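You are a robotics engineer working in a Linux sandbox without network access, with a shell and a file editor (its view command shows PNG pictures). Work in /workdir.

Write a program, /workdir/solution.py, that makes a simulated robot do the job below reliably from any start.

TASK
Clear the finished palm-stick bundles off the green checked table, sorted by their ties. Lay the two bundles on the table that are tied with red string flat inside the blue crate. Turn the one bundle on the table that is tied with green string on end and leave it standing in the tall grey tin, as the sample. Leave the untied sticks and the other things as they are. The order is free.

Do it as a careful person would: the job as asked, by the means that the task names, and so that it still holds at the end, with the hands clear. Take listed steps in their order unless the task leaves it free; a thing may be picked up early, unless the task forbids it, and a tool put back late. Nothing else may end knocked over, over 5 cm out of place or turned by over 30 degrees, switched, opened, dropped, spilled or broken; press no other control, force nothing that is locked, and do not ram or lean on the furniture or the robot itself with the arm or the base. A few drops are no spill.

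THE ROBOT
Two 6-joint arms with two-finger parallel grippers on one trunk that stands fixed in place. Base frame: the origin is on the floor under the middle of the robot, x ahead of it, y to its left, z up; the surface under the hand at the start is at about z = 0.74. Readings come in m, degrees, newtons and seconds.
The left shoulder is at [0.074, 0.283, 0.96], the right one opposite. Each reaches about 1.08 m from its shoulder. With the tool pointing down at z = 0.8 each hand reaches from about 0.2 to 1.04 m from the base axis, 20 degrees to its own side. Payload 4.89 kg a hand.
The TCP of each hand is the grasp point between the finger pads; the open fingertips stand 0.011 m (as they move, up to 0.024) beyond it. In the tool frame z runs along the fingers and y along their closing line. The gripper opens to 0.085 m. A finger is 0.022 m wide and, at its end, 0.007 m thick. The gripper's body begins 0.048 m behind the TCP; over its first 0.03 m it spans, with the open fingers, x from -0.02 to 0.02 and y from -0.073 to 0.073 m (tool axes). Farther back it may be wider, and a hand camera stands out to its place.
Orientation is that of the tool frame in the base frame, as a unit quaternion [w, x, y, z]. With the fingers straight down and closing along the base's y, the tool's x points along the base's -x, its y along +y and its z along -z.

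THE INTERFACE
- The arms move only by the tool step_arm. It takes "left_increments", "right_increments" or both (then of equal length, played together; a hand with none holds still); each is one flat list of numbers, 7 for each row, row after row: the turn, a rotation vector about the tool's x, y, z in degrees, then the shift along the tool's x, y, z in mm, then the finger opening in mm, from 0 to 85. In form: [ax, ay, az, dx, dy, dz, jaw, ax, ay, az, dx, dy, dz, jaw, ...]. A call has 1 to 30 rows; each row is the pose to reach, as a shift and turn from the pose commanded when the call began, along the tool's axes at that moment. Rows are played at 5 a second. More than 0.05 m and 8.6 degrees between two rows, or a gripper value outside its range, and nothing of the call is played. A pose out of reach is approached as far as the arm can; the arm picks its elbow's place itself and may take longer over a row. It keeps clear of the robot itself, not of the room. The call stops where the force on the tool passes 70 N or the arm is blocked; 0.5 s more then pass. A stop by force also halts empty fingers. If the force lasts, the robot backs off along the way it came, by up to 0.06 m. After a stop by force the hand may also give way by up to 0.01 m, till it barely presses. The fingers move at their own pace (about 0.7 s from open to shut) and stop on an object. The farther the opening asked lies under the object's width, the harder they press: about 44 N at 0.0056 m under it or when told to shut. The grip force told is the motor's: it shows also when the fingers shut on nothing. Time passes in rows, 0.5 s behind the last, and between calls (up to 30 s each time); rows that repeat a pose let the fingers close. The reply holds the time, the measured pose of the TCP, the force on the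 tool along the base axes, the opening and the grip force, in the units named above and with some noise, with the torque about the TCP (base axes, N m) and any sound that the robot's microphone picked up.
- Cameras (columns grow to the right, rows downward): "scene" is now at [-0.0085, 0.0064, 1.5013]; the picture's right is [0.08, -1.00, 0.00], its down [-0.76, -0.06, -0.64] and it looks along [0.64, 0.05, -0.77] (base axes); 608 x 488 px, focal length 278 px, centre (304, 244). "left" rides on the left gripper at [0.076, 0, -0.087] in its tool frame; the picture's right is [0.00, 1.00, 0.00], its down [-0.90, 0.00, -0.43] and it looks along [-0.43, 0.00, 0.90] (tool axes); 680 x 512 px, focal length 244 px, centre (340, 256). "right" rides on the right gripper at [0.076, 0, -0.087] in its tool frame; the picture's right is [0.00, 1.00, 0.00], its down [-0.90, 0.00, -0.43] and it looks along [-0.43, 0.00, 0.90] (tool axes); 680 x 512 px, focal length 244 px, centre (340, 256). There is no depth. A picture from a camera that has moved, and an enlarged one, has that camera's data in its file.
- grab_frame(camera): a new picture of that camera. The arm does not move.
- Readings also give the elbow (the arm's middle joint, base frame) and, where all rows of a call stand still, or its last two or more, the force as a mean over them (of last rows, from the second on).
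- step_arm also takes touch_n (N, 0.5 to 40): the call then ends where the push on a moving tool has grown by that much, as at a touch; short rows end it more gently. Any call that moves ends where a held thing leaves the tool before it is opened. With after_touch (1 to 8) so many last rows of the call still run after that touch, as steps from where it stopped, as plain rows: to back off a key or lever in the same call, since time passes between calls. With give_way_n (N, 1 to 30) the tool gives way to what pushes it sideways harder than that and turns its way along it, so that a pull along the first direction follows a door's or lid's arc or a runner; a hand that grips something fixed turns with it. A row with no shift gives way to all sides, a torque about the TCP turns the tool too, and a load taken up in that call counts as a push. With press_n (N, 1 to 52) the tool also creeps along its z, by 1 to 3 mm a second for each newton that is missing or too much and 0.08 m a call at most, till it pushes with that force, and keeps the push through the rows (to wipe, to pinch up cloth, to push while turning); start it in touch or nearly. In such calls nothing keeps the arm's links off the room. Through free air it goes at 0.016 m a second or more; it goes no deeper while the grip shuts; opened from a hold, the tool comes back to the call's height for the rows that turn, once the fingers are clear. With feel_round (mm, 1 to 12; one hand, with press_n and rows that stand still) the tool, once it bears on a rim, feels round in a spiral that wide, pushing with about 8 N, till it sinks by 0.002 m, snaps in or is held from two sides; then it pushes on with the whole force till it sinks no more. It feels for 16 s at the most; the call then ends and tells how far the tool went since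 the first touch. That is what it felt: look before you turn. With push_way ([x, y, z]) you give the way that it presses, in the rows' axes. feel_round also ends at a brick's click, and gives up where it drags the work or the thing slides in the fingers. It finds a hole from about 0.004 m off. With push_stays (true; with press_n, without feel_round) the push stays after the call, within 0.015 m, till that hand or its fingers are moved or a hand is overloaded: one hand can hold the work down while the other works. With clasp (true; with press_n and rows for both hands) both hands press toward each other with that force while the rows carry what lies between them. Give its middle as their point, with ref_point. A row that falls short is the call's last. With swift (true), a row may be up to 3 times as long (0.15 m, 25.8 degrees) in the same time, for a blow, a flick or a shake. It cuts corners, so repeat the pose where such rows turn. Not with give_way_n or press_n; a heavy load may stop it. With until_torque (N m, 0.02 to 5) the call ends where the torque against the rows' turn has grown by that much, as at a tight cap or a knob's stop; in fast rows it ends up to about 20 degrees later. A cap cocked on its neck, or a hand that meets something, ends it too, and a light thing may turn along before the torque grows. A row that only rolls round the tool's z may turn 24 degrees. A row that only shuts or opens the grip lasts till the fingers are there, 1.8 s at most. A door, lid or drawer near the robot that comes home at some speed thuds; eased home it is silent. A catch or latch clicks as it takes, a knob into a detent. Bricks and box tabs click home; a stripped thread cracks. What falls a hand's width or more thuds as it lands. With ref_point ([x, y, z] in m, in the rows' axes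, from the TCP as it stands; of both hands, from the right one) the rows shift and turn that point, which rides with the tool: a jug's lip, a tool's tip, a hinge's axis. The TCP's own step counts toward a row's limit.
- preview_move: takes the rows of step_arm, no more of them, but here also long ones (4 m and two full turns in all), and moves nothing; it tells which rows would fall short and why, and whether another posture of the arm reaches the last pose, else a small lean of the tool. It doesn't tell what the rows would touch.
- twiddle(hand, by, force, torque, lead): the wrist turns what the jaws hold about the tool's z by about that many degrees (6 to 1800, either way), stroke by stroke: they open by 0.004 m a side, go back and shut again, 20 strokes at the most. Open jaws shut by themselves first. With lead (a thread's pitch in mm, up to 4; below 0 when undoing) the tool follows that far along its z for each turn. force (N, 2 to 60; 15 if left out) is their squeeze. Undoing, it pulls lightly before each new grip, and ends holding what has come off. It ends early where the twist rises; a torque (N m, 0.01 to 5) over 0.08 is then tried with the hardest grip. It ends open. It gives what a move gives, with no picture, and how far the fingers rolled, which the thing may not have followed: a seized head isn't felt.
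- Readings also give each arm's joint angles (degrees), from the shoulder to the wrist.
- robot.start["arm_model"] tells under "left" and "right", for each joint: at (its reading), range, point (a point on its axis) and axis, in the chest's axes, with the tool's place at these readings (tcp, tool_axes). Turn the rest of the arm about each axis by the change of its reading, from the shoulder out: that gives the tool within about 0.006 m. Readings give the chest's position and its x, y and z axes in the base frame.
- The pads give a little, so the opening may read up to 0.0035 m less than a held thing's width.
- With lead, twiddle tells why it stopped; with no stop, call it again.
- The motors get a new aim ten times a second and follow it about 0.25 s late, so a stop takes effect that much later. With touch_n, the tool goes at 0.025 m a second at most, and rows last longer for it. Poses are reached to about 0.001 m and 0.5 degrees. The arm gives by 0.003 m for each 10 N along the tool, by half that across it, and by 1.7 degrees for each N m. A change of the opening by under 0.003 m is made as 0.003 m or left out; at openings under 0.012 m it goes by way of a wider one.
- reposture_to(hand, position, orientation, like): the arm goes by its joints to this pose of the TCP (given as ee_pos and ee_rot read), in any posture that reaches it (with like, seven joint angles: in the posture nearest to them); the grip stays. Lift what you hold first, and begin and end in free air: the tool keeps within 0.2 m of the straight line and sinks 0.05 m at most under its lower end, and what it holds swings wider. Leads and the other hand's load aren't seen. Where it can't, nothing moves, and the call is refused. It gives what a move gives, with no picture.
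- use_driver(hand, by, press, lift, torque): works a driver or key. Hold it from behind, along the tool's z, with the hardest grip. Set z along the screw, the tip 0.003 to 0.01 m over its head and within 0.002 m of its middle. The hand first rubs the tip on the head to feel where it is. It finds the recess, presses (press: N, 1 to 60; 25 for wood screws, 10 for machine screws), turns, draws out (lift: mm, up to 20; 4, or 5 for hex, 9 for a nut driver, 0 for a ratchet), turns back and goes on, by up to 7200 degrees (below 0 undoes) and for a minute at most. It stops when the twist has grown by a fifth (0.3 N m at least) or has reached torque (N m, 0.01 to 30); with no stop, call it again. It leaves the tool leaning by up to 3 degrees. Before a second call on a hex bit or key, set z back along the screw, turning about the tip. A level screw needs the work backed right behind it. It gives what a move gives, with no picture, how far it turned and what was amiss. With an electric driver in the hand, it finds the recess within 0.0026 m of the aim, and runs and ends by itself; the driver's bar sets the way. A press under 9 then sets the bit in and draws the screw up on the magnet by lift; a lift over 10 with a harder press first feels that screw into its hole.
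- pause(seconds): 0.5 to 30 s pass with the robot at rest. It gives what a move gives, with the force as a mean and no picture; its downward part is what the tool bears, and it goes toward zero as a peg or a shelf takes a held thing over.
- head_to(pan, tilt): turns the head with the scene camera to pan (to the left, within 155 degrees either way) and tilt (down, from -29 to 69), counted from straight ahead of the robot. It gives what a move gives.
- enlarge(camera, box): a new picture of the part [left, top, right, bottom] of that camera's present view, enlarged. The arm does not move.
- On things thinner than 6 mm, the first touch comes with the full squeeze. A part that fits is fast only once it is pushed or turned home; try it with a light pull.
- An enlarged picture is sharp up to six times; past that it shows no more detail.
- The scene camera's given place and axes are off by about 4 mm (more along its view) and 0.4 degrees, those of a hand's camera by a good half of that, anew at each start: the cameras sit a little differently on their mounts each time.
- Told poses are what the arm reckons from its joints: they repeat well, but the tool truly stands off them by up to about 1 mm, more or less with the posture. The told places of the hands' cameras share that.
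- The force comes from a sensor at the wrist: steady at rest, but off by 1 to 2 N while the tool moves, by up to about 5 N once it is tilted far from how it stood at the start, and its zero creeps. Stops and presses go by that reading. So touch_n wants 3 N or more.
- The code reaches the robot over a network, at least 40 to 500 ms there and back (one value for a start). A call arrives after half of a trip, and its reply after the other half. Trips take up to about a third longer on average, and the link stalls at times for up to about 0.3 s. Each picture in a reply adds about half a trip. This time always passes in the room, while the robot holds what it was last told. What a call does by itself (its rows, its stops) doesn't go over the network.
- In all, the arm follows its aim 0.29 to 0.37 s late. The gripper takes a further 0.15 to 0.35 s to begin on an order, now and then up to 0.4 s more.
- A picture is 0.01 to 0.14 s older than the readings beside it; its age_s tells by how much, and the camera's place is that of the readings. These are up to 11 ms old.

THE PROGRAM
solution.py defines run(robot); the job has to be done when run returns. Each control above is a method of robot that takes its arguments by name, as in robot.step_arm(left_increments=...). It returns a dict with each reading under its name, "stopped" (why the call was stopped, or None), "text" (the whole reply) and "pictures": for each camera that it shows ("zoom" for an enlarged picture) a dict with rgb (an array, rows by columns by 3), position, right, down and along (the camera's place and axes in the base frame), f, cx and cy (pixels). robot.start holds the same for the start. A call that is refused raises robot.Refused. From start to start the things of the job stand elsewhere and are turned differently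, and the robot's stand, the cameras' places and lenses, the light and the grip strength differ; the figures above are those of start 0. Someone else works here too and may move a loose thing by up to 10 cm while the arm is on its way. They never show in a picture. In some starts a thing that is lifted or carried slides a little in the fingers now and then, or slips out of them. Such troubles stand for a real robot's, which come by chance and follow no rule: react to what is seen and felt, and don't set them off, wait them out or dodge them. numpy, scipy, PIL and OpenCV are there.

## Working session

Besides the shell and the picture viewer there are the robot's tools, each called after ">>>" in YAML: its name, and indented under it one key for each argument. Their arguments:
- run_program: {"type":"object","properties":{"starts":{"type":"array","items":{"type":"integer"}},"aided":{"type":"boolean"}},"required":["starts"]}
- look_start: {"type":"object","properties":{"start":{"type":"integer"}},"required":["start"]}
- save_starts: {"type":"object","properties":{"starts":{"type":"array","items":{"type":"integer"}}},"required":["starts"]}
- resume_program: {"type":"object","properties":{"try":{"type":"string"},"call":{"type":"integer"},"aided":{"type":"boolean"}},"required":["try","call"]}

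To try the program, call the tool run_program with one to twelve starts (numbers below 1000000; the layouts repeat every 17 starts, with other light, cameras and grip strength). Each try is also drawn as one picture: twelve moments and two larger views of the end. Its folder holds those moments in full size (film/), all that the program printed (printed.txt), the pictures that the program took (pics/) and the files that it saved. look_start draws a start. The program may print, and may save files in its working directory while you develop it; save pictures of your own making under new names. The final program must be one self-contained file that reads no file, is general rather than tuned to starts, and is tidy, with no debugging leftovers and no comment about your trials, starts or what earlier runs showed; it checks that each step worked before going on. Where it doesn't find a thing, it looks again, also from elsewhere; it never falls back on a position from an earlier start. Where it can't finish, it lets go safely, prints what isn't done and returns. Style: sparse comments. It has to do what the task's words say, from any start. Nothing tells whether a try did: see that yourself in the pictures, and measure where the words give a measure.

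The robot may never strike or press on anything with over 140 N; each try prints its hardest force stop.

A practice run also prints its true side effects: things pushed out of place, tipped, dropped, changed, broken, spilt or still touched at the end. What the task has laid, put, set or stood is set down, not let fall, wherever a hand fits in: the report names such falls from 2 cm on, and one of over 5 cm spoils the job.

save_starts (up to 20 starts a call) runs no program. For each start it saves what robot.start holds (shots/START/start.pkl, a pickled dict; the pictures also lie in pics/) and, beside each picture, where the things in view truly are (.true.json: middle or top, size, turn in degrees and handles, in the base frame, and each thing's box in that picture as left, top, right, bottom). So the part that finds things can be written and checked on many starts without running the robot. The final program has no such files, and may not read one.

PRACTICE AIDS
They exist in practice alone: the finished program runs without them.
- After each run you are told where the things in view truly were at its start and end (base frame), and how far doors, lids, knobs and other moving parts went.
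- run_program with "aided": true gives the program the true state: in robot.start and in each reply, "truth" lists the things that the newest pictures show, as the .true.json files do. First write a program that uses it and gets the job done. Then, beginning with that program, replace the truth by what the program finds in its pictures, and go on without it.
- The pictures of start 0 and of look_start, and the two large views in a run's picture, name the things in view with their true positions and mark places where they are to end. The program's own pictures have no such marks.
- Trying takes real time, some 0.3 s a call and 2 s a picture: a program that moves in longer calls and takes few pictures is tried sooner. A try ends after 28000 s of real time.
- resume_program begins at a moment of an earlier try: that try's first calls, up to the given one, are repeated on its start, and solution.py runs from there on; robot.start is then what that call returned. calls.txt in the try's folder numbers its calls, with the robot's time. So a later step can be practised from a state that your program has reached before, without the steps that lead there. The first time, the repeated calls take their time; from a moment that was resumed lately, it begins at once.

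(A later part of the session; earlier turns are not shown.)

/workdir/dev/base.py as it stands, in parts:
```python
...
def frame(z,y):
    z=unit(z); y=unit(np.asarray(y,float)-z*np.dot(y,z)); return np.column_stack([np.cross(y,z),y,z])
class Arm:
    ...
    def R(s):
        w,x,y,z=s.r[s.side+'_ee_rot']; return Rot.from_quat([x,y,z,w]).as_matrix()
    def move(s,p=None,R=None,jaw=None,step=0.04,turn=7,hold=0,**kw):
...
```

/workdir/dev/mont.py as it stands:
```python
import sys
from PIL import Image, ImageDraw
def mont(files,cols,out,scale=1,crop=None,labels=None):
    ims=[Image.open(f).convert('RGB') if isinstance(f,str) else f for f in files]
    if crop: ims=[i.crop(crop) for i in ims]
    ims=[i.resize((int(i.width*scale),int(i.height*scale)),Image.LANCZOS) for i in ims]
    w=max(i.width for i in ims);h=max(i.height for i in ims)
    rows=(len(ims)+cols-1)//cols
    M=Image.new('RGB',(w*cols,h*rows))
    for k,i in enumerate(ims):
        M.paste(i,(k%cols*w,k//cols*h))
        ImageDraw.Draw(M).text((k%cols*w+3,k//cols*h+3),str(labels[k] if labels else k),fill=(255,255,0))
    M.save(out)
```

```bash
cd /workdir; grep -v "red-tied\|raffia\|tin'" runs/004_start0/printed.txt | sed 's/ q \[[^]]*\]//; s/stop None//; s/left to//' | cut -c1-170; grep "red-tied" runs/004_start0/printed.txt | cut -c 40-200 | uniq | head -12; ls runs/004_start0/pics/*.png | xargs -n1 basename | tr '\n' ' '
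```

```text
right to [ 0.4 -0.5  1.2] at [ 0.3995 -0.4999  1.2   ]  F [0.1, 0.6, -1.1] T [-0.1, 0.03, 0.01] op 0.0853 0.0 []
 [0.845 0.23  0.884] at [0.8442 0.2291 0.8838]  F [-0.2, -0.4, -0.3] T [0.05, -0.04, 0.03] op 0.0853 0.1 []
REST free [-0.8, -0.2, 0.3] [0.02, -0.08, 0.03] 0.0853 0.0
 [0.871 0.23  0.787] at [0.8713 0.2305 0.7876]  F [-1.2, 0.0, -0.2] T [-0.01, -0.16, 0.01] op 0.0853 0.2 []
 [0.876 0.23  0.768] at [0.8758 0.2297 0.7677]  F [-0.3, -0.3, 0.4] T [0.04, -0.03, 0.04] op 0.0853 0.2 []
 [0.876 0.23  0.768] at [0.8758 0.2297 0.7679]  F [-0.3, 0.0, -0.4] T [0.0, -0.36, 0.04] op 0.0488 42.0 []
REST shut [-0.5, 0.0, -0.1] [0.01, -0.29, 0.04] 0.0488 41.2
 [0.876 0.23  0.808] at [0.8759 0.2304 0.808 ]  F [-1.5, -0.3, -1.5] T [0.04, -0.28, 0.01] op 0.0488 42.0 []
REST lifted [-1.5, -0.3, -1.3] [0.04, -0.27, 0.01] 0.0488 41.9
     {'name': 'tied stick bundle', 'centre': [0.874, 0.075, 0.759], 'size': [0.11, 0.483, 0.038], 'yaw': 99.0, 'tilt': 0, 'foot_top_z': [0.74, 0.778]}
 [0.836 0.23  0.918] at [0.8363 0.23   0.9173]  F [-0.6, 0.0, -1.9] T [0.0, -0.16, -0.01] op 0.0488 41.6 []
 [ 0.375 -0.01   0.92 ] at [ 0.3753 -0.0105  0.9199]  F [-0.6, 1.4, -1.2] T [-0.23, -0.07, 0.02] op 0.048 38.9 []
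REST over [0.0, 1.6, -1.1] [-0.26, 0.0, 0.0] 0.048 38.1
     {'name': 'tied stick bundle', 'centre': [0.874, 0.075, 0.759], 'size': [0.11, 0.483, 0.038], 'yaw': 99.0, 'tilt': 0, 'foot_top_z': [0.74, 0.778]}
 [ 0.375 -0.01   0.8  ] at [ 0.3752 -0.0098  0.8008]  F [-0.2, 1.2, -0.5] T [-0.18, -0.03, 0.02] op 0.048 38.7 []
 [ 0.375 -0.01   0.76 ] at [ 0.3757 -0.0102  0.7812] stop stopped in row 2 (left hand): the force on the tool changed by as much as was asked; the commanded pose now lies
REST down [-0.7, 0.4, 1.0] [0.12, -0.05, 0.04] 0.048 38.8
 [ 0.376 -0.01   0.781] at [ 0.3757 -0.0101  0.7812]  F [-0.7, 0.5, 0.6] T [-0.03, -0.11, 0.04] op 0.0747 0.2 []
 [ 0.375 -0.01   0.97 ] at [ 0.3748 -0.0093  0.9696]  F [-0.7, 1.2, 0.0] T [-0.15, -0.09, 0.02] op 0.0752 0.1 []
     {'name': 'tied stick bundle', 'centre': [0.874, 0.075, 0.759], 'size': [0.11, 0.483, 0.038], 'yaw': 99.0, 'tilt': 0, 'foot_top_z': [0.74, 0.778]}
 [0.885 0.36  0.884] at [0.8839 0.3604 0.8813]  F [-1.2, 0.0, -0.2] T [-0.01, -0.17, 0.02] op 0.0853 0.1 []
REST free [-1.3, 0.1, -0.4] [-0.01, -0.2, 0.02] 0.0853 0.1
 [0.911 0.36  0.787] at [0.911  0.3605 0.788 ]  F [-1.4, -0.2, -0.1] T [0.04, -0.19, 0.04] op 0.0853 0.0 []
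 [0.916 0.36  0.768] at [0.9161 0.3599 0.7682]  F [-1.1, -0.3, 0.5] T [0.03, -0.13, 0.01] op 0.0853 0.0 []
 [0.916 0.36  0.768] at [0.9159 0.36   0.7679]  F [0.3, 0.2, 0.7] T [-0.02, -0.12, -0.01] op 0.044 43.6 []
REST shut [-0.7, 0.7, -0.3] [-0.08, -0.29, -0.01] 0.044 43.5
 [0.916 0.36  0.808] at [0.9167 0.3601 0.8076]  F [-1.2, -0.3, -2.0] T [0.03, -0.31, 0.0] op 0.044 43.6 []
REST lifted [-0.9, -0.6, -1.9] [0.07, -0.26, 0.0] 0.044 42.8
     {'name': 'tied stick bundle', 'centre': [0.874, 0.075, 0.759], 'size': [0.11, 0.483, 0.038], 'yaw': 99.0, 'tilt': 0, 'foot_top_z': [0.74, 0.778]}
 [0.876 0.36  0.918] at [0.876  0.3602 0.9174]  F [-1.0, 0.1, -1.3] T [0.0, -0.24, -0.01] op 0.044 43.9 []
 [ 0.485 -0.05   0.92 ] at [ 0.4852 -0.0503  0.9203]  F [-0.6, 1.1, -0.4] T [-0.22, -0.07, 0.03] op 0.0432 41.3 []
REST over [-0.3, 1.3, -0.5] [-0.25, -0.04, 0.02] 0.0432 41.1
     {'name': 'tied stick bundle', 'centre': [0.874, 0.075, 0.759], 'size': [0.11, 0.483, 0.038], 'yaw': 99.0, 'tilt': 0, 'foot_top_z': [0.74, 0.778]}
     {'name': 'bundle scale tare button', 'centre': [0.573, -0.434, 0.759], 'handles': [[0.573, -0.434, 0.761]], 'moves': 'slides', 'axis': [0.0, 0.0, -1.0], 'now': -0.0,
 [ 0.485 -0.05   0.8  ] at [ 0.4853 -0.0493  0.8004]  F [-0.3, 0.6, 0.3] T [0.12, -0.06, 0.01] op 0.0432 41.9 []
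 [ 0.485 -0.05   0.76 ] at [ 0.4852 -0.0502  0.7806] stop stopped in row 2 (left hand): the force on the tool changed by as much as was asked; the commanded pose now lies
REST down [-0.8, 1.0, 1.5] [0.14, -0.06, 0.04] 0.0432 40.5
 [ 0.485 -0.05   0.781] at [ 0.4852 -0.0502  0.7806]  F [-1.0, 0.7, 0.9] T [-0.04, -0.12, 0.06] op 0.0752 0.1 []
 [ 0.485 -0.05   0.97 ] at [ 0.4841 -0.0496  0.9701]  F [-0.5, 0.9, 0.6] T [-0.06, -0.07, 0.0] op 0.0752 0.0 []
     {'name': 'tied stick bundle', 'centre': [0.874, 0.075, 0.759], 'size': [0.11, 0.483, 0.038], 'yaw': 99.0, 'tilt': 0, 'foot_top_z': [0.74, 0.778]}
     {'name': 'bundle scale tare button', 'centre': [0.573, -0.434, 0.759], 'handles': [[0.573, -0.434, 0.761]], 'moves': 'slides', 'axis': [0.0, 0.0, -1.0], 'now': -0.0,
 [0.869 0.074 0.879] at [0.8697 0.0751 0.8798]  F [-0.6, 0.3, -0.1] T [-0.04, -0.08, 0.0] op 0.0853 0.1 []
REST free [-0.9, 0.0, -0.2] [0.0, -0.13, 0.01] 0.0853 0.0
 [0.906 0.08  0.787] at [0.9052 0.0801 0.7857]  F [-1.2, 0.0, -0.2] T [-0.01, -0.17, 0.01] op 0.0853 0.1 []
 [0.914 0.081 0.768] at [0.9139 0.0812 0.7683]  F [-0.5, -1.2, -0.3] T [0.16, -0.07, 0.08] op 0.0853 0.1 []
 [0.914 0.081 0.768] at [0.914  0.0807 0.7685]  F [-1.0, -0.7, 0.8] T [0.07, -0.26, -0.01] op 0.0475 43.6 []
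REST shut [0.0, -0.6, 0.9] [0.06, 0.08, 0.03] 0.0475 42.7
 [0.914 0.081 0.808] at [0.9141 0.0819 0.8078]  F [-1.0, -0.6, -1.8] T [0.11, -0.25, 0.03] op 0.0473 43.3 []
REST lifted [-1.3, -0.7, -1.5] [0.11, -0.26, 0.02] 0.0473 42.9
     {'name': 'tied stick bundle', 'centre': [0.877, 0.062, 0.798], 'size': [0.11, 0.483, 0.038], 'yaw': 96.0, 'tilt': 0, 'foot_top_z': [0.778, 0.818]}
 [0.8  0.2  0.93] at [0.7999 0.2004 0.9302]  F [-1.6, 0.7, -1.1] T [-0.11, -0.27, 0.02] op 0.0473 42.7 []
 [0.8 0.2 1. ] at [0.7998 0.1995 0.9998]  F [0.9, -1.0, -2.8] T [0.11, 0.14, 0.05] op 0.0473 42.6 []
 [0.8  0.25 1.05] at [0.8006 0.2497 1.0503]  F [-0.2, -2.2, -4.2] T [0.33, -0.22, 0.15] op 0.0467 39.8 []
REST up [0.0, -2.0, -4.2] [0.31, -0.2, 0.15] 0.0467 40.1
     {'name': 'tied stick bundle', 'centre': [0.799, 0.267, 1.095], 'size': [0.11, 0.483, 0.038], 'yaw': -45.0, 'tilt': 88, 'foot_top_z': [0.853, 1.337]}
     {'name': 'tied stick bundle', 'centre': [0.799, 0.267, 1.095], 'size': [0.11, 0.483, 0.038], 'yaw': -45.0, 'tilt': 88, 'foot_top_z': [0.853, 1.337]}
right to [ 0.75 -0.1   1.15] at [ 0.7498 -0.1001  1.1481]  F [-1.1, -1.3, 0.8] T [0.0, -0.12, -0.12] op 0.0853 0.0 []
 [0.8  0.25 1.19] at [0.8002 0.2502 1.1899]  F [-0.7, -2.2, -4.3] T [0.33, -0.27, 0.1] op 0.0467 40.0 []
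 [0.937 0.486 1.19 ] at [0.9369 0.4858 1.1895]  F [-0.2, -1.9, -4.3] T [0.31, -0.24, 0.15] op 0.0467 39.7 []
     {'name': 'tied stick bundle', 'centre': [0.935, 0.503, 1.234], 'size': [0.11, 0.483, 0.038], 'yaw': -45.0, 'tilt': 88, 'foot_top_z': [0.992, 1.476]}
     {'name': 'tied stick bundle', 'centre': [0.935, 0.503, 1.234], 'size': [0.11, 0.483, 0.038], 'yaw': -45.0, 'tilt': 88, 'foot_top_z': [0.992, 1.476]}
     {'name': 'tied stick bundle', 'centre': [0.935, 0.503, 1.234], 'size': [0.11, 0.483, 0.038], 'yaw': -45.0, 'tilt': 88, 'foot_top_z': [0.992, 1.476]}
 [0.937 0.486 1.   ] at [0.9371 0.4854 1.0001]  F [-0.2, -2.0, -4.0] T [0.26, -0.19, 0.16] op 0.0465 38.2 []
REST in [-0.3, -2.0, -4.3] [0.29, -0.23, 0.13] 0.0465 38.4
 [0.937 0.486 0.92 ] at [0.936  0.4862 0.9418] stop stopped in row 3 (left hand): the force on the tool changed by as much as was asked; the commanded pose now lies on th
REST down [0.2, -1.3, -1.0] [0.3, -0.27, 0.14] 0.0465 38.1
     {'name': 'tied stick bundle', 'centre': [0.934, 0.503, 0.989], 'size': [0.11, 0.483, 0.038], 'yaw': -45.0, 'tilt': 88, 'foot_top_z': [0.747, 1.231]}
 [0.936 0.486 0.942] at [0.9362 0.4864 0.9413]  F [-0.7, -1.5, -5.0] T [0.33, -0.24, 0.09] op 0.0855 0.0 []
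     {'name': 'tied stick bundle', 'centre': [0.944, 0.531, 0.979], 'size': [0.11, 0.483, 0.038], 'yaw': -30.0, 'tilt': 72, 'foot_top_z': [0.743, 1.216]}
 [0.858 0.408 0.986] at [0.8574 0.4085 0.9868]  F [-0.5, -1.9, -2.5] T [0.29, -0.22, 0.11] op 0.0853 0.0 []
REST end [-0.3, -2.5, -3.1] [0.38, -0.28, 0.18] 0.0853 0.1
     {'name': 'tied stick bundle', 'centre': [0.937, 0.517, 0.979], 'size': [0.11, 0.483, 0.038], 'yaw': -30.0, 'tilt': 72, 'foot_top_z': [0.742, 1.216]}
     {'name': 'tied stick bundle', 'centre': [0.937, 0.517, 0.979], 'size': [0.11, 0.483, 0.038], 'yaw': -30.0, 'tilt': 72, 'foot_top_z': [0.742, 1.216]}
     {'name': 'tied stick bundle', 'centre': [0.937, 0.517, 0.979], 'size': [0.11, 0.483, 0.038], 'yaw': -30.0, 'tilt': 72, 'foot_top_z': [0.742, 1.216]}
'centre': [0.857, 0.23, 0.798], 'size': [0.084, 0.483, 0.036], 'yaw': 90.0, 'tilt': 0, 'foot_top_z': [0.779, 0.817]}
'centre': [0.856, 0.36, 0.758], 'size': [0.084, 0.483, 0.036], 'yaw': 90.0, 'tilt': 0, 'foot_top_z': [0.74, 0.776]}
'centre': [0.375, 0.014, 0.907], 'size': [0.084, 0.483, 0.036], 'yaw': 0.0, 'tilt': 3, 'foot_top_z': [0.875, 0.94]}
'centre': [0.856, 0.36, 0.758], 'size': [0.084, 0.483, 0.036], 'yaw': 90.0, 'tilt': 0, 'foot_top_z': [0.74, 0.776]}
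'centre': [0.375, 0.014, 0.77], 'size': [0.084, 0.483, 0.036], 'yaw': 0.0, 'tilt': 0, 'foot_top_z': [0.752, 0.788]}
'centre': [0.856, 0.36, 0.758], 'size': [0.084, 0.483, 0.036], 'yaw': 90.0, 'tilt': 0, 'foot_top_z': [0.74, 0.776]}
'centre': [0.375, 0.014, 0.77], 'size': [0.084, 0.483, 0.036], 'yaw': 0.0, 'tilt': 0, 'foot_top_z': [0.752, 0.788]}
'centre': [0.857, 0.359, 0.798], 'size': [0.084, 0.483, 0.036], 'yaw': 90.0, 'tilt': 0, 'foot_top_z': [0.779, 0.817]}
'centre': [0.375, 0.014, 0.77], 'size': [0.084, 0.483, 0.036], 'yaw': 0.0, 'tilt': 0, 'foot_top_z': [0.752, 0.788]}
'centre': [0.485, 0.012, 0.903], 'size': [0.084, 0.483, 0.036], 'yaw': 0.0, 'tilt': 7, 'foot_top_z': [0.857, 0.949]}
'centre': [0.375, 0.014, 0.77], 'size': [0.084, 0.483, 0.036], 'yaw': 0.0, 'tilt': 0, 'foot_top_z': [0.752, 0.788]}
'centre': [0.485, 0.013, 0.77], 'size': [0.084, 0.483, 0.036], 'yaw': 0.0, 'tilt': 0, 'foot_top_z': [0.752, 0.788]}
000_left.png 000_right.png 000_scene.png 005_left.png 010_left.png 014_left.png 017_left.png 023_left.png 030_scene.png 032_left.png 037_left.png 041_left.png 045_left.png 050_left.png 058_scene.png 060_left.png 065_left.png 069_left.png 073_left.png 079_scene.png 080_left.png 085_scene.png 086_left.png 087_right.png 093_right.png 095_right.png 099_right.png 100_left.png 101_scene.png 
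```

View /workdir/runs/004_start0/film.png

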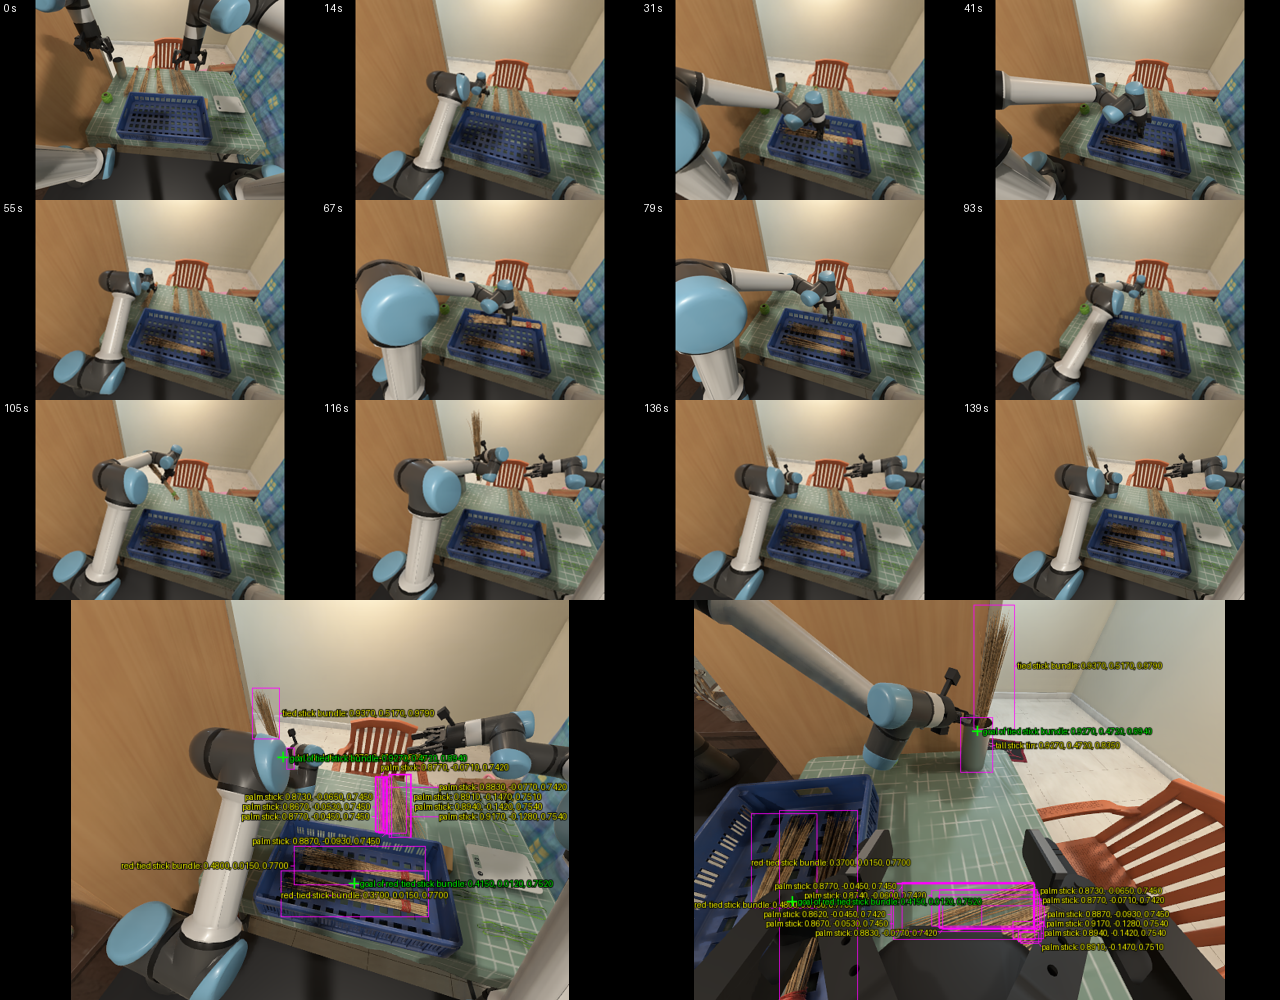

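```bash
cd /workdir; python3 -c "
import sys,glob; sys.path.insert(0,'dev')
from mont import *
f=['runs/004_start0/pics/%s.png'%x for x in '005_left 017_left 023_left 060_left 065_left 073_left 086_left 087_right 093_right'.split()]
mont(f,3,'dev/m1.png',0.9,None,[x[-14:] for x in f])
"
```

```text
(no output)
```

View /workdir/dev/m1.png

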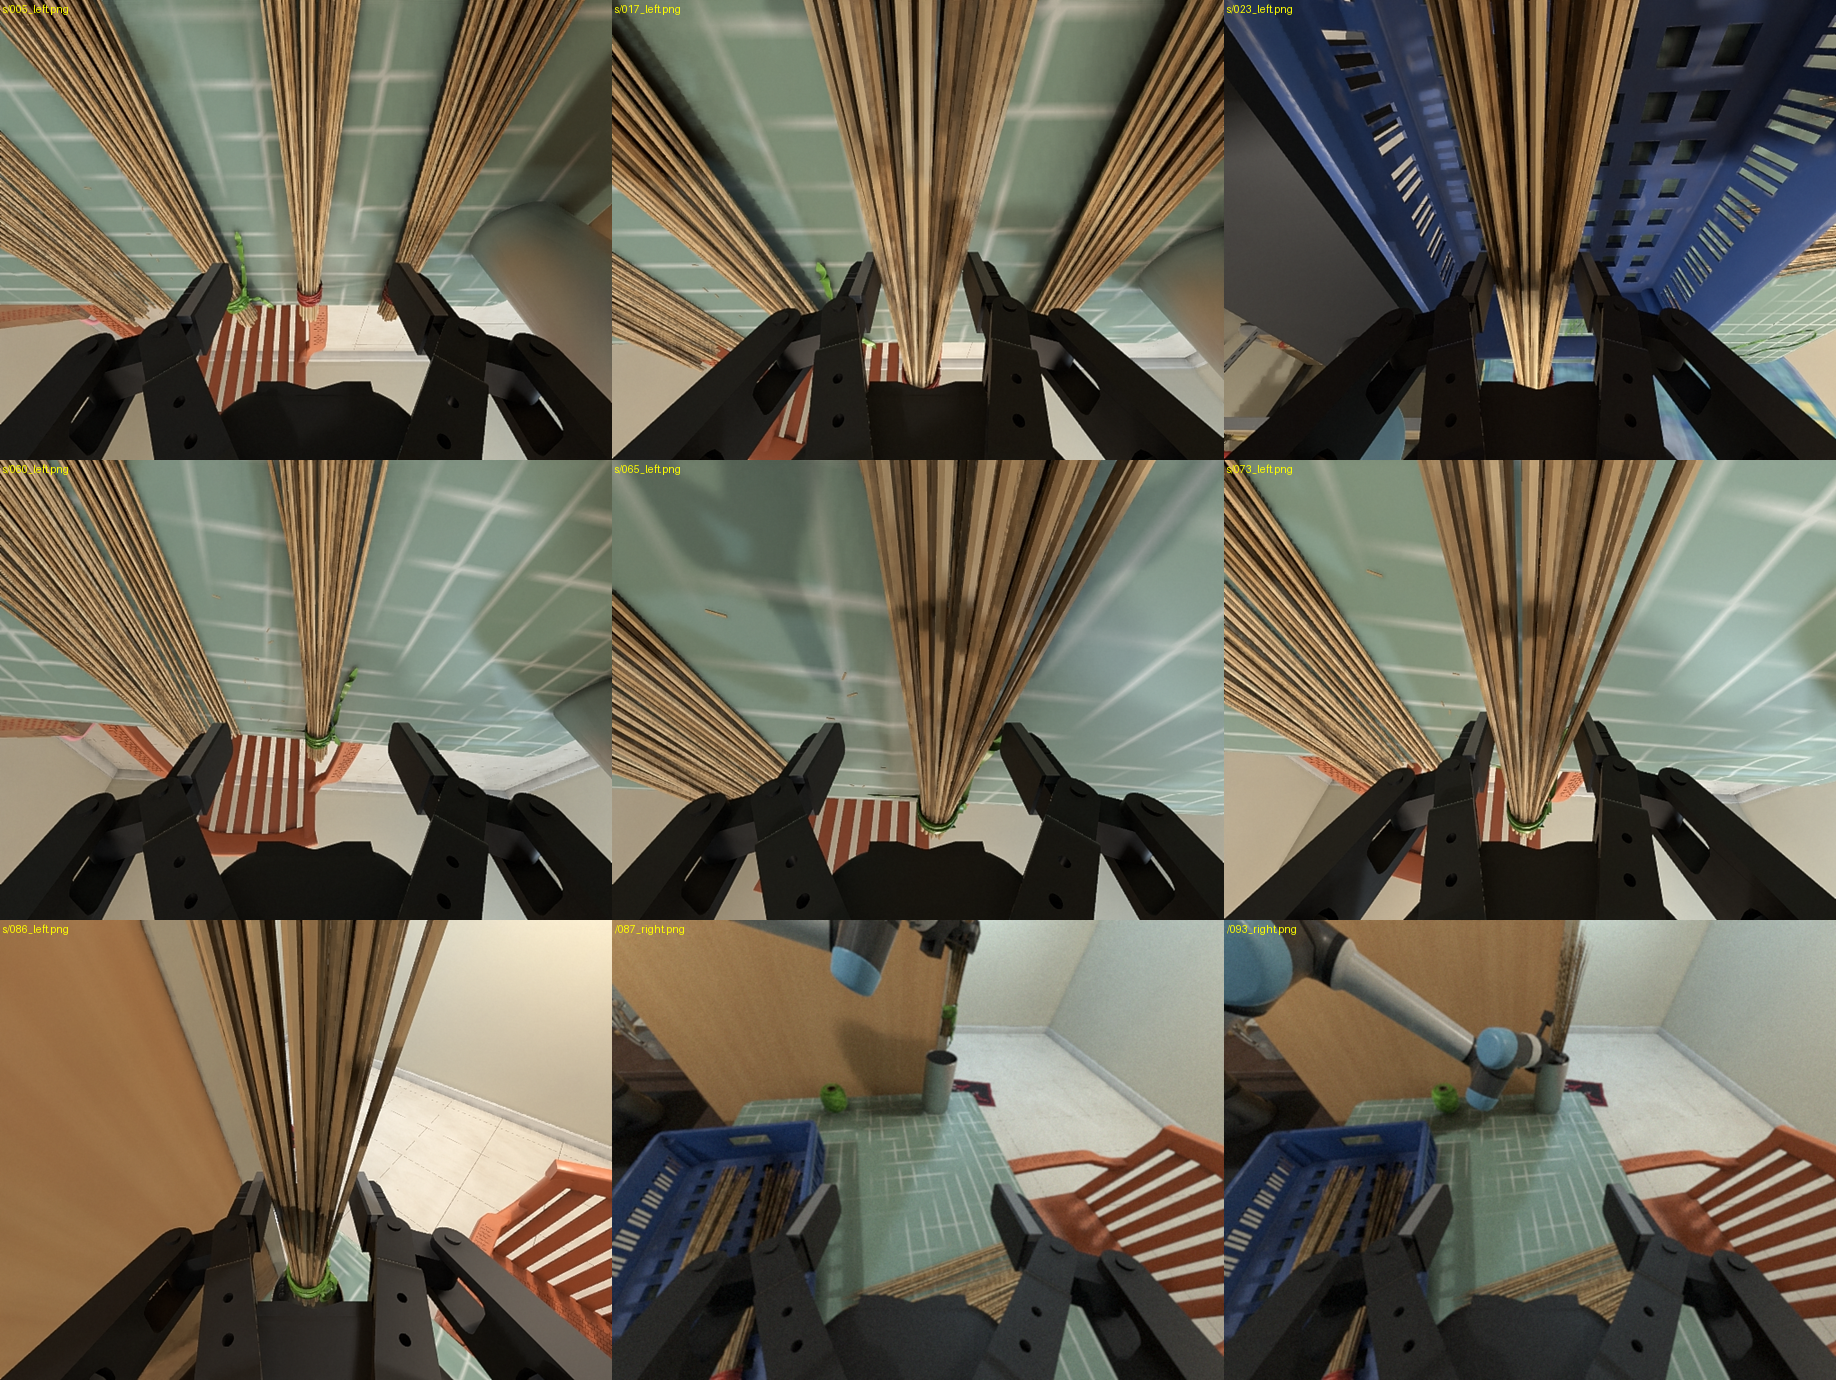

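```bash
cd /workdir; sed 's/^        print(s.side.*/        if s.r["stopped"] and "as was asked" not in s.r["stopped"]: log("STOP",s.r["t"],s.p,s.r["stopped"],[l for l in s.r["text"].splitlines() if "sound" in l or "hear" in l])/' dev/base.py > solution.py; cat >> solution.py <<'E'
def log(*a):
    with open('log.txt','a') as f: print(*a,file=f)
def Rb(th,ph): return (Rot.from_euler('z',th,degrees=True)*Rot.from_euler('y',ph,degrees=True)).as_matrix()
def G(al):
    a=np.radians(al); return frame([np.sin(a),0,-np.cos(a)],[0,1,0])
def run(robot):
    L=Arm(robot,'left'); R=Arm(robot,'right')
    D=frame([0,0,-1],[0,1,0])
    W={}
    def upd(r,tag):
        for t in r['truth']:
            n=t['name']
            if n not in ('red-tied stick bundle','tied stick bundle','tall stick tin','crate'): continue
            c=np.array(t.get('centre',t.get('top')))
            if n.startswith('red'):
                ks=[k for k in W if k.startswith('red')]
                if len(ks)<2: n='red%d'%len(ks)
                elif held[0] in ks: 
                    o=[k for k in ks if k!=held[0]][0]
                    n=o if np.linalg.norm(W[o]['c']-c)<0.02 else held[0]
                else: n=min(ks,key=lambda k:np.linalg.norm(W[k]['c']-c))
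            t['c']=c
            if n==held[0]:
                log(tag,n,'t',r['t'],'in hand',((c-L.p)@L.R*1000).round(),'tilt',t['tilt'],'yaw',t['yaw'],'op',r['left_opening'],r['left_gripper_force'])
            elif n in W and np.linalg.norm(W[n]['c']-c)>0.004: log(tag,n,'t',r['t'],'MOVED',W[n]['c'],'->',c,t['yaw'],t.get('tilt'))
            W[n]=t
    held=[None]
    def look(tag,cam='left'):
        r=robot.grab_frame(camera=cam); upd(r,tag); return r
    upd(robot.start,'start')
    R.move([0.55,-0.4,1.25],frame([0.45,1,-0.5],[1,0,0]))
    robot.head_to(pan=12,tilt=48)
    L.move([0.7,0.2,1.3],D); look('survey')
    def grasp(k,al,off):
        for i in range(3):
            t=W[k]; th=t['yaw']-90; th=(th+90)%180-90; b=Rb(th,0)[:,0]
            g=t['c']+b*off; g[2]=0.767
            if k.startswith('tied'): g[1]+=0.008; th-=2.5
            Rg=Rb(th,0)@G(al)
            L.move(g-Rg[:,2]*0.12,Rg,jaw=85); look('pre')
            if np.linalg.norm(W[k]['c']-t['c'])<0.004: break
        L.move(g,Rg,step=0.025); look('at')
        L.move(jaw=0,hold=2); held[0]=k
        L.move(g+[-0.0,0,0.04],step=0.015); look('lift')
        L.move(g+[-0.01,0,0.16],step=0.03); look('high')
        return g,th
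    def lost():
        if L.r['left_opening']<0.02 or L.r['stopped']:
            robot.pause(seconds=1.5); held[0]=None; look('LOST'); look('LOST','right'); look('LOST','scene'); return True
    for k,dx,off in zip(sorted(['red0','red1'],key=lambda k:W[k]['c'][1]),(-0.055,0.055),(0.0,-0.02)):
        g,th=grasp(k,15,off)
        if lost(): return
        crate=W['crate']['c']
        c=np.array([crate[0]+dx,crate[1]-off,0.92])
        L.move(c,Rb(-90,0)@G(15)); look('over')
        if lost(): return
        crate=W['crate']['c']
        c=np.array([crate[0]+dx,crate[1]-off,0.92])
        L.move(c,Rb(-90,0)@G(15))
        L.move(c+[0,0,-0.12]); look('low')
        if lost(): return
        L.move(c+[0,0,-0.16],touch_n=4)
        L.move(jaw=75,hold=2); held[0]=None; L.move(c+[0,0,0.15]); look('laid')
    g,th=grasp('tied stick bundle',22,0.0)
    if lost(): return
    L.move([0.8,0.2,0.95],Rb(-45,0)@G(22))
    if lost(): return
    L.move([0.8,0.2,1.0],Rb(-110,40)@G(22))
    if lost(): return
    L.move([0.8,0.25,1.05],Rb(-135,90)@G(22)); look('up'); look('up','right')
    if lost(): return
    tin=W['tall stick tin']['c']
    L.move([0.8,0.25,1.23])
    if lost(): return
    L.move([tin[0],tin[1],1.23]); look('overtin'); look('overtin','right')
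    if lost(): return
    tin=W['tall stick tin']['c']
    L.move([tin[0],tin[1],1.23])
    L.move([tin[0],tin[1],1.02],step=0.02); look('in')
    if lost(): return
    L.move([tin[0],tin[1],0.95],touch_n=4); log('down',L.p)
    L.move(jaw=85,hold=3); held[0]=None
    L.move(L.p-L.R[:,2]*0.12); look('end','right')
E
```

```text
(no output)
```

>>> run_program:
  starts: [1,2,3,4,5,6,7,8]
  aided: true

```text
start 1: the program crashed; ended at 18 s after 11 calls; force stops 0; side effects: bundle is still touched; picture: runs/005_start1/film.png
truly, at the start (base frame, m): red-tied stick bundle middle [0.906, 0.18, 0.758], turned 90.0 degrees; crate top [0.48, -0.04, 0.752], turned 90.0 degrees; red-tied stick bundle middle [0.906, 0.31, 0.758], turned 90.0 degrees; tied stick bundle middle [0.924, 0.025, 0.759], turned 99.0 degrees; tall stick tin middle [0.816, 0.451, 0.835], turned -23.0 degrees; green raffia roll middle [0.635, 0.455, 0.78], turned 90.0 degrees
truly, at the end (base frame, m): red-tied stick bundle middle [0.906, 0.181, 0.797], turned 90.0 degrees; crate top [0.48, -0.04, 0.752], turned 90.0 degrees; red-tied stick bundle middle [0.906, 0.31, 0.758], turned 90.0 degrees; tied stick bundle middle [0.924, 0.025, 0.759], turned 99.0 degrees; tall stick tin middle [0.816, 0.451, 0.835], turned -23.0 degrees; raffia tail middle [1.032, 0.087, 0.748]; raffia tail middle [1.128, 0.101, 0.749]; palm stick middle [0.925, -0.087, 0.742], turned 98.0 degrees; palm stick middle [0.912, -0.095, 0.742], turned 98.0 degrees; palm stick middle [0.927, -0.095, 0.745], turned 99.0 degrees; palm stick middle [0.917, -0.103, 0.745], turned 100.0 degrees; palm stick middle [0.936, -0.098, 0.742], turned 98.0 degrees; palm stick middle [0.945, -0.102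, 0.742], turned 98.0 degrees; palm stick middle [0.947, -0.104, 0.745], turned 99.0 degrees; palm stick middle [0.924, -0.11, 0.742], turned 98.0 degrees; palm stick middle [0.923, -0.115, 0.745], turned 100.0 degrees
Traceback (most recent call last):
  File "solution.py", line 79, in run
    g,th=grasp(k,15,off)
         ~~~~~^^^^^^^^^^
  File "solution.py", line 72, in grasp
    L.move(g+[-0.0,0,0.04],step=0.015); look('lift')
                                        ~~~~^^^^^^^^
  File "solution.py", line 57, in look
    r=robot.grab_frame(camera=cam); upd(r,tag); return r
                                    ~~~^^^^^^^
  File "solution.py", line 52, in upd
    log(tag,n,'t',r['t'],'in hand',((c-L.p)@L.R*1000).round(),'tilt',t['tilt'],'yaw',t['yaw'],'op',r['left_opening'],r['left_gripper_force'])
                  ~^^^^^
KeyError: 't'

start 2: the program crashed; ended at 18 s after 11 calls; force stops 0; side effects: bundle is still touched; picture: runs/005_start2/film.png
truly, at the start (base frame, m): red-tied stick bundle middle [0.806, 0.18, 0.758], turned 90.0 degrees; crate top [0.38, -0.04, 0.752], turned 90.0 degrees; red-tied stick bundle middle [0.806, 0.31, 0.758], turned 90.0 degrees; tied stick bundle middle [0.824, 0.025, 0.759], turned 99.0 degrees; tall stick tin middle [0.798, 0.477, 0.836], turned 72.0 degrees; green raffia roll middle [0.535, 0.455, 0.78], turned 90.0 degrees; bundle crate middle [0.38, -0.04, 0.8], turned 90.0 degrees
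truly, at the end (base frame, m): red-tied stick bundle middle [0.806, 0.179, 0.798], turned 90.0 degrees; crate top [0.38, -0.04, 0.752], turned 90.0 degrees; red-tied stick bundle middle [0.806, 0.31, 0.758], turned 90.0 degrees; tied stick bundle middle [0.824, 0.025, 0.759], turned 99.0 degrees; tall stick tin middle [0.798, 0.477, 0.836], turned 72.0 degrees; raffia tail middle [0.932, 0.087, 0.748]; raffia tail middle [1.028, 0.101, 0.749]; palm stick middle [0.825, -0.087, 0.742], turned 98.0 degrees; palm stick middle [0.812, -0.095, 0.742], turned 98.0 degrees; palm stick middle [0.827, -0.095, 0.745], turned 99.0 degrees; palm stick middle [0.817, -0.103, 0.745], turned 100.0 degrees; palm stick middle [0.836, -0.098, 0.742], turned 98.0 degrees; palm stick middle [0.845, -0.102, 0.742], turned 98.0 degrees; palm stick middle [0.847, -0.104, 0.745], turned 99.0 degrees; palm stick middle [0.824, -0.11, 0.742], turned 98.0 degrees; palm stick middle [0.823, -0.115, 0.745], turned 100.0 degrees
Traceback (most recent call last):
  File "solution.py", line 79, in run
    g,th=grasp(k,15,off)
         ~~~~~^^^^^^^^^^
  File "solution.py", line 72, in grasp
    L.move(g+[-0.0,0,0.04],step=0.015); look('lift')
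                                        ~~~~^^^^^^^^
  File "solution.py", line 57, in look
    r=robot.grab_frame(camera=cam); upd(r,tag); return r
                                    ~~~^^^^^^^
  File "solution.py", line 52, in upd
    log(tag,n,'t',r['t'],'in hand',((c-L.p)@L.R*1000).round(),'tilt',t['tilt'],'yaw',t['yaw'],'op',r['left_opening'],r['left_gripper_force'])
                  ~^^^^^
KeyError: 't'

start 3: the program crashed; ended at 17 s after 11 calls; force stops 0; side effects: bundle is still touched; picture: runs/005_start3/film.png
truly, at the start (base frame, m): red-tied stick bundle middle [0.856, 0.18, 0.758], turned 90.0 degrees; crate top [0.43, -0.04, 0.752], turned 90.0 degrees; red-tied stick bundle middle [0.856, 0.31, 0.758], turned 90.0 degrees; tied stick bundle middle [0.874, 0.025, 0.759], turned 99.0 degrees; tall stick tin middle [0.878, 0.475, 0.836], turned -102.0 degrees; bundle crate middle [0.43, -0.04, 0.8], turned 90.0 degrees; green raffia roll middle [0.585, 0.455, 0.78], turned 90.0 degrees
truly, at the end (base frame, m): red-tied stick bundle middle [0.855, 0.179, 0.799], turned 90.0 degrees; crate top [0.43, -0.04, 0.752], turned 90.0 degrees; red-tied stick bundle middle [0.856, 0.31, 0.758], turned 90.0 degrees; tied stick bundle middle [0.874, 0.025, 0.759], turned 99.0 degrees; tall stick tin middle [0.878, 0.475, 0.836], turned -102.0 degrees; raffia tail middle [0.982, 0.087, 0.748]; raffia tail middle [1.078, 0.101, 0.749]; palm stick middle [0.875, -0.087, 0.742], turned 98.0 degrees; palm stick middle [0.862, -0.095, 0.742], turned 98.0 degrees; palm stick middle [0.877, -0.095, 0.745], turned 99.0 degrees; palm stick middle [0.867, -0.103, 0.745], turned 100.0 degrees; palm stick middle [0.886, -0.098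, 0.742], turned 98.0 degrees; palm stick middle [0.895, -0.102, 0.742], turned 98.0 degrees; palm stick middle [0.897, -0.104, 0.745], turned 99.0 degrees; palm stick middle [0.874, -0.11, 0.742], turned 98.0 degrees; palm stick middle [0.873, -0.115, 0.745], turned 100.0 degrees
Traceback (most recent call last):
  File "solution.py", line 79, in run
    g,th=grasp(k,15,off)
         ~~~~~^^^^^^^^^^
  File "solution.py", line 72, in grasp
    L.move(g+[-0.0,0,0.04],step=0.015); look('lift')
                                        ~~~~^^^^^^^^
  File "solution.py", line 57, in look
    r=robot.grab_frame(camera=cam); upd(r,tag); return r
                                    ~~~^^^^^^^
  File "solution.py", line 52, in upd
    log(tag,n,'t',r['t'],'in hand',((c-L.p)@L.R*1000).round(),'tilt',t['tilt'],'yaw',t['yaw'],'op',r['left_opening'],r['left_gripper_force'])
                  ~^^^^^
KeyError: 't'

start 4: the program crashed; ended at 19 s after 11 calls; force stops 0; side effects: bundle is still touched; picture: runs/005_start4/film.png
truly, at the start (base frame, m): red-tied stick bundle middle [0.856, 0.18, 0.758], turned 90.0 degrees; crate top [0.43, -0.04, 0.752], turned 90.0 degrees; red-tied stick bundle middle [0.856, 0.31, 0.758], turned 90.0 degrees; tied stick bundle middle [0.874, 0.025, 0.759], turned 99.0 degrees; tall stick tin middle [0.718, 0.475, 0.836], turned 98.0 degrees; bundle crate middle [0.43, -0.04, 0.8], turned 90.0 degrees; green raffia roll middle [0.585, 0.455, 0.78], turned 90.0 degrees
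truly, at the end (base frame, m): red-tied stick bundle middle [0.857, 0.181, 0.798], turned 90.0 degrees; crate top [0.43, -0.04, 0.752], turned 90.0 degrees; red-tied stick bundle middle [0.856, 0.31, 0.758], turned 90.0 degrees; tied stick bundle middle [0.874, 0.025, 0.759], turned 99.0 degrees; tall stick tin middle [0.718, 0.475, 0.836], turned 98.0 degrees; raffia tail middle [0.982, 0.087, 0.748]; raffia tail middle [1.078, 0.101, 0.749]; palm stick middle [0.875, -0.087, 0.742], turned 98.0 degrees; palm stick middle [0.862, -0.095, 0.742], turned 98.0 degrees; palm stick middle [0.877, -0.095, 0.745], turned 99.0 degrees; palm stick middle [0.867, -0.103, 0.745], turned 100.0 degrees; palm stick middle [0.886, -0.098, 0.742], turned 98.0 degrees; palm stick middle [0.895, -0.102, 0.742], turned 98.0 degrees; palm stick middle [0.897, -0.104, 0.745], turned 99.0 degrees; palm stick middle [0.874, -0.11, 0.742], turned 98.0 degrees; palm stick middle [0.873, -0.115, 0.745], turned 100.0 degrees
Traceback (most recent call last):
  File "solution.py", line 79, in run
    g,th=grasp(k,15,off)
         ~~~~~^^^^^^^^^^
  File "solution.py", line 72, in grasp
    L.move(g+[-0.0,0,0.04],step=0.015); look('lift')
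                                        ~~~~^^^^^^^^
  File "solution.py", line 57, in look
    r=robot.grab_frame(camera=cam); upd(r,tag); return r
                                    ~~~^^^^^^^
  File "solution.py", line 52, in upd
    log(tag,n,'t',r['t'],'in hand',((c-L.p)@L.R*1000).round(),'tilt',t['tilt'],'yaw',t['yaw'],'op',r['left_opening'],r['left_gripper_force'])
                  ~^^^^^
KeyError: 't'

start 5: the program crashed; ended at 17 s after 11 calls; force stops 0; side effects: bundle is still touched; picture: runs/005_start5/film.png
truly, at the start (base frame, m): red-tied stick bundle middle [0.906, 0.18, 0.758], turned 90.0 degrees; crate top [0.468, 0.044, 0.752], turned -90.0 degrees; red-tied stick bundle middle [0.906, 0.31, 0.758], turned 90.0 degrees; tied stick bundle middle [0.924, 0.026, 0.759], turned 99.0 degrees; tall stick tin middle [0.788, 0.444, 0.835], turned -161.0 degrees
truly, at the end (base frame, m): red-tied stick bundle middle [0.906, 0.18, 0.798], turned 90.0 degrees; crate top [0.468, 0.044, 0.752], turned -90.0 degrees; red-tied stick bundle middle [0.906, 0.31, 0.758], turned 90.0 degrees; tied stick bundle middle [0.924, 0.026, 0.759], turned 99.0 degrees; tall stick tin middle [0.788, 0.444, 0.835], turned -161.0 degrees; raffia tail middle [1.032, 0.088, 0.748]; raffia tail middle [1.128, 0.102, 0.749]; palm stick middle [0.925, -0.087, 0.742], turned 98.0 degrees; palm stick middle [0.912, -0.094, 0.742], turned 98.0 degrees; palm stick middle [0.927, -0.094, 0.745], turned 99.0 degrees; palm stick middle [0.917, -0.102, 0.745], turned 100.0 degrees; palm stick middle [0.936, -0.097, 0.742], turned 98.0 degrees; palm stick middle [0.946, -0.102, 0.742], turned 98.0 degrees; palm stick middle [0.947, -0.104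, 0.745], turned 99.0 degrees; palm stick middle [0.924, -0.11, 0.742], turned 98.0 degrees; palm stick middle [0.923, -0.115, 0.745], turned 100.0 degrees
Traceback (most recent call last):
  File "solution.py", line 79, in run
    g,th=grasp(k,15,off)
         ~~~~~^^^^^^^^^^
  File "solution.py", line 72, in grasp
    L.move(g+[-0.0,0,0.04],step=0.015); look('lift')
                                        ~~~~^^^^^^^^
  File "solution.py", line 57, in look
    r=robot.grab_frame(camera=cam); upd(r,tag); return r
                                    ~~~^^^^^^^
  File "solution.py", line 52, in upd
    log(tag,n,'t',r['t'],'in hand',((c-L.p)@L.R*1000).round(),'tilt',t['tilt'],'yaw',t['yaw'],'op',r['left_opening'],r['left_gripper_force'])
                  ~^^^^^
KeyError: 't'

start 6: the program crashed; ended at 21 s after 11 calls; force stops 0; side effects: bundle is still touched; picture: runs/005_start6/film.png
truly, at the start (base frame, m): red-tied stick bundle middle [0.856, 0.18, 0.758], turned 90.0 degrees; crate top [0.43, -0.04, 0.752], turned 90.0 degrees; red-tied stick bundle middle [0.784, 0.324, 0.758], turned 93.0 degrees; tied stick bundle middle [0.874, 0.025, 0.759], turned 99.0 degrees; tall stick tin middle [0.847, 0.478, 0.836], turned 8.0 degrees; bundle crate middle [0.43, -0.04, 0.8], turned 90.0 degrees
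truly, at the end (base frame, m): red-tied stick bundle middle [0.857, 0.18, 0.798], turned 90.0 degrees; crate top [0.43, -0.04, 0.752], turned 90.0 degrees; red-tied stick bundle middle [0.784, 0.324, 0.758], turned 93.0 degrees; tied stick bundle middle [0.874, 0.025, 0.759], turned 99.0 degrees; tall stick tin middle [0.847, 0.478, 0.836], turned 8.0 degrees; raffia tail middle [0.982, 0.087, 0.748]; raffia tail middle [1.078, 0.101, 0.749]; palm stick middle [0.875, -0.087, 0.742], turned 98.0 degrees; palm stick middle [0.862, -0.095, 0.742], turned 98.0 degrees; palm stick middle [0.877, -0.095, 0.745], turned 99.0 degrees; palm stick middle [0.867, -0.103, 0.745], turned 100.0 degrees; palm stick middle [0.886, -0.098, 0.742], turned 98.0 degrees; palm stick middle [0.895, -0.102, 0.742], turned 98.0 degrees; palm stick middle [0.897, -0.104, 0.745], turned 99.0 degrees; palm stick middle [0.874, -0.11, 0.742], turned 98.0 degrees; palm stick middle [0.873, -0.115, 0.745], turned 100.0 degrees
Traceback (most recent call last):
  File "solution.py", line 79, in run
    g,th=grasp(k,15,off)
         ~~~~~^^^^^^^^^^
  File "solution.py", line 72, in grasp
    L.move(g+[-0.0,0,0.04],step=0.015); look('lift')
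                                        ~~~~^^^^^^^^
  File "solution.py", line 57, in look
    r=robot.grab_frame(camera=cam); upd(r,tag); return r
                                    ~~~^^^^^^^
  File "solution.py", line 52, in upd
    log(tag,n,'t',r['t'],'in hand',((c-L.p)@L.R*1000).round(),'tilt',t['tilt'],'yaw',t['yaw'],'op',r['left_opening'],r['left_gripper_force'])
                  ~^^^^^
KeyError: 't'

start 7: the program crashed; ended at 16 s after 11 calls; force stops 0; side effects: bundle is still touched; picture: runs/005_start7/film.png
truly, at the start (base frame, m): red-tied stick bundle middle [0.906, 0.18, 0.758], turned 90.0 degrees; crate top [0.48, -0.04, 0.752], turned 90.0 degrees; red-tied stick bundle middle [0.906, 0.31, 0.758], turned 90.0 degrees; tied stick bundle middle [0.924, 0.025, 0.759], turned 99.0 degrees; tall stick tin middle [0.902, 0.473, 0.836], turned 16.0 degrees
truly, at the end (base frame, m): red-tied stick bundle middle [0.907, 0.18, 0.798], turned 90.0 degrees; crate top [0.48, -0.04, 0.752], turned 90.0 degrees; red-tied stick bundle middle [0.906, 0.31, 0.758], turned 90.0 degrees; tied stick bundle middle [0.924, 0.025, 0.759], turned 99.0 degrees; tall stick tin middle [0.902, 0.473, 0.836], turned 16.0 degrees; raffia tail middle [1.032, 0.087, 0.748]; raffia tail middle [1.128, 0.101, 0.749]; palm stick middle [0.925, -0.087, 0.742], turned 98.0 degrees; palm stick middle [0.912, -0.095, 0.742], turned 98.0 degrees; palm stick middle [0.927, -0.095, 0.745], turned 99.0 degrees; palm stick middle [0.917, -0.103, 0.745], turned 100.0 degrees; palm stick middle [0.936, -0.098, 0.742], turned 98.0 degrees; palm stick middle [0.945, -0.102, 0.742], turned 98.0 degrees; palm stick middle [0.947, -0.104, 0.745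], turned 99.0 degrees; palm stick middle [0.924, -0.11, 0.742], turned 98.0 degrees; palm stick middle [0.923, -0.115, 0.745], turned 100.0 degrees
Traceback (most recent call last):
  File "solution.py", line 79, in run
    g,th=grasp(k,15,off)
         ~~~~~^^^^^^^^^^
  File "solution.py", line 72, in grasp
    L.move(g+[-0.0,0,0.04],step=0.015); look('lift')
                                        ~~~~^^^^^^^^
  File "solution.py", line 57, in look
    r=robot.grab_frame(camera=cam); upd(r,tag); return r
                                    ~~~^^^^^^^
  File "solution.py", line 52, in upd
    log(tag,n,'t',r['t'],'in hand',((c-L.p)@L.R*1000).round(),'tilt',t['tilt'],'yaw',t['yaw'],'op',r['left_opening'],r['left_gripper_force'])
                  ~^^^^^
KeyError: 't'

start 8: the program crashed; ended at 21 s after 11 calls; force stops 0; side effects: bundle is still touched; picture: runs/005_start8/film.png
truly, at the start (base frame, m): red-tied stick bundle middle [0.856, 0.23, 0.758], turned 90.0 degrees; crate top [0.43, 0.01, 0.752], turned 90.0 degrees; red-tied stick bundle middle [0.856, 0.36, 0.758], turned 90.0 degrees; tied stick bundle middle [0.874, 0.075, 0.759], turned 99.0 degrees; tall stick tin middle [0.748, 0.497, 0.835], turned 59.0 degrees; bundle crate middle [0.43, 0.01, 0.8], turned 90.0 degrees
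truly, at the end (base frame, m): red-tied stick bundle middle [0.855, 0.23, 0.797], turned 90.0 degrees; crate top [0.43, 0.01, 0.752], turned 90.0 degrees; red-tied stick bundle middle [0.856, 0.36, 0.758], turned 90.0 degrees; tied stick bundle middle [0.874, 0.075, 0.759], turned 99.0 degrees; tall stick tin middle [0.748, 0.497, 0.835], turned 59.0 degrees; raffia tail middle [0.982, 0.137, 0.748]; raffia tail middle [1.078, 0.151, 0.749]; palm stick middle [0.875, -0.037, 0.742], turned 98.0 degrees; palm stick middle [0.862, -0.045, 0.742], turned 98.0 degrees; palm stick middle [0.877, -0.045, 0.745], turned 99.0 degrees; palm stick middle [0.867, -0.053, 0.745], turned 100.0 degrees; palm stick middle [0.886, -0.048, 0.742], turned 98.0 degrees; palm stick middle [0.895, -0.052, 0.742], turned 98.0 degrees; palm stick middle [0.897, -0.054, 0.745], turned 99.0 degrees; palm stick middle [0.874, -0.06, 0.742], turned 98.0 degrees; palm stick middle [0.873, -0.065, 0.745], turned 100.0 degrees
Traceback (most recent call last):
  File "solution.py", line 79, in run
    g,th=grasp(k,15,off)
         ~~~~~^^^^^^^^^^
  File "solution.py", line 72, in grasp
    L.move(g+[-0.0,0,0.04],step=0.015); look('lift')
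                                        ~~~~^^^^^^^^
  File "solution.py", line 57, in look
    r=robot.grab_frame(camera=cam); upd(r,tag); return r
                                    ~~~^^^^^^^
  File "solution.py", line 52, in upd
    log(tag,n,'t',r['t'],'in hand',((c-L.p)@L.R*1000).round(),'tilt',t['tilt'],'yaw',t['yaw'],'op',r['left_opening'],r['left_gripper_force'])
                  ~^^^^^
KeyError: 't'
```

```bash
cd /workdir; sed -i "s/r\['t'\],'in hand'/L.r['t'],'in hand'/; s/'op',r\['left_opening'\],r\['left_gripper_force'\]/'op',L.r['left_opening'],L.r['left_gripper_force']/; s/n,'t',r\['t'\],'MOVED'/n,'t',L.r['t'],'MOVED'/" solution.py; grep -n "[^.]r\['" solution.py; cp solution.py dev/proto2.py; ls runs/005_start1
```

```text
39:        for t in r['truth']:
calls.txt
film
film.png
pics
printed.txt
solution.py
```

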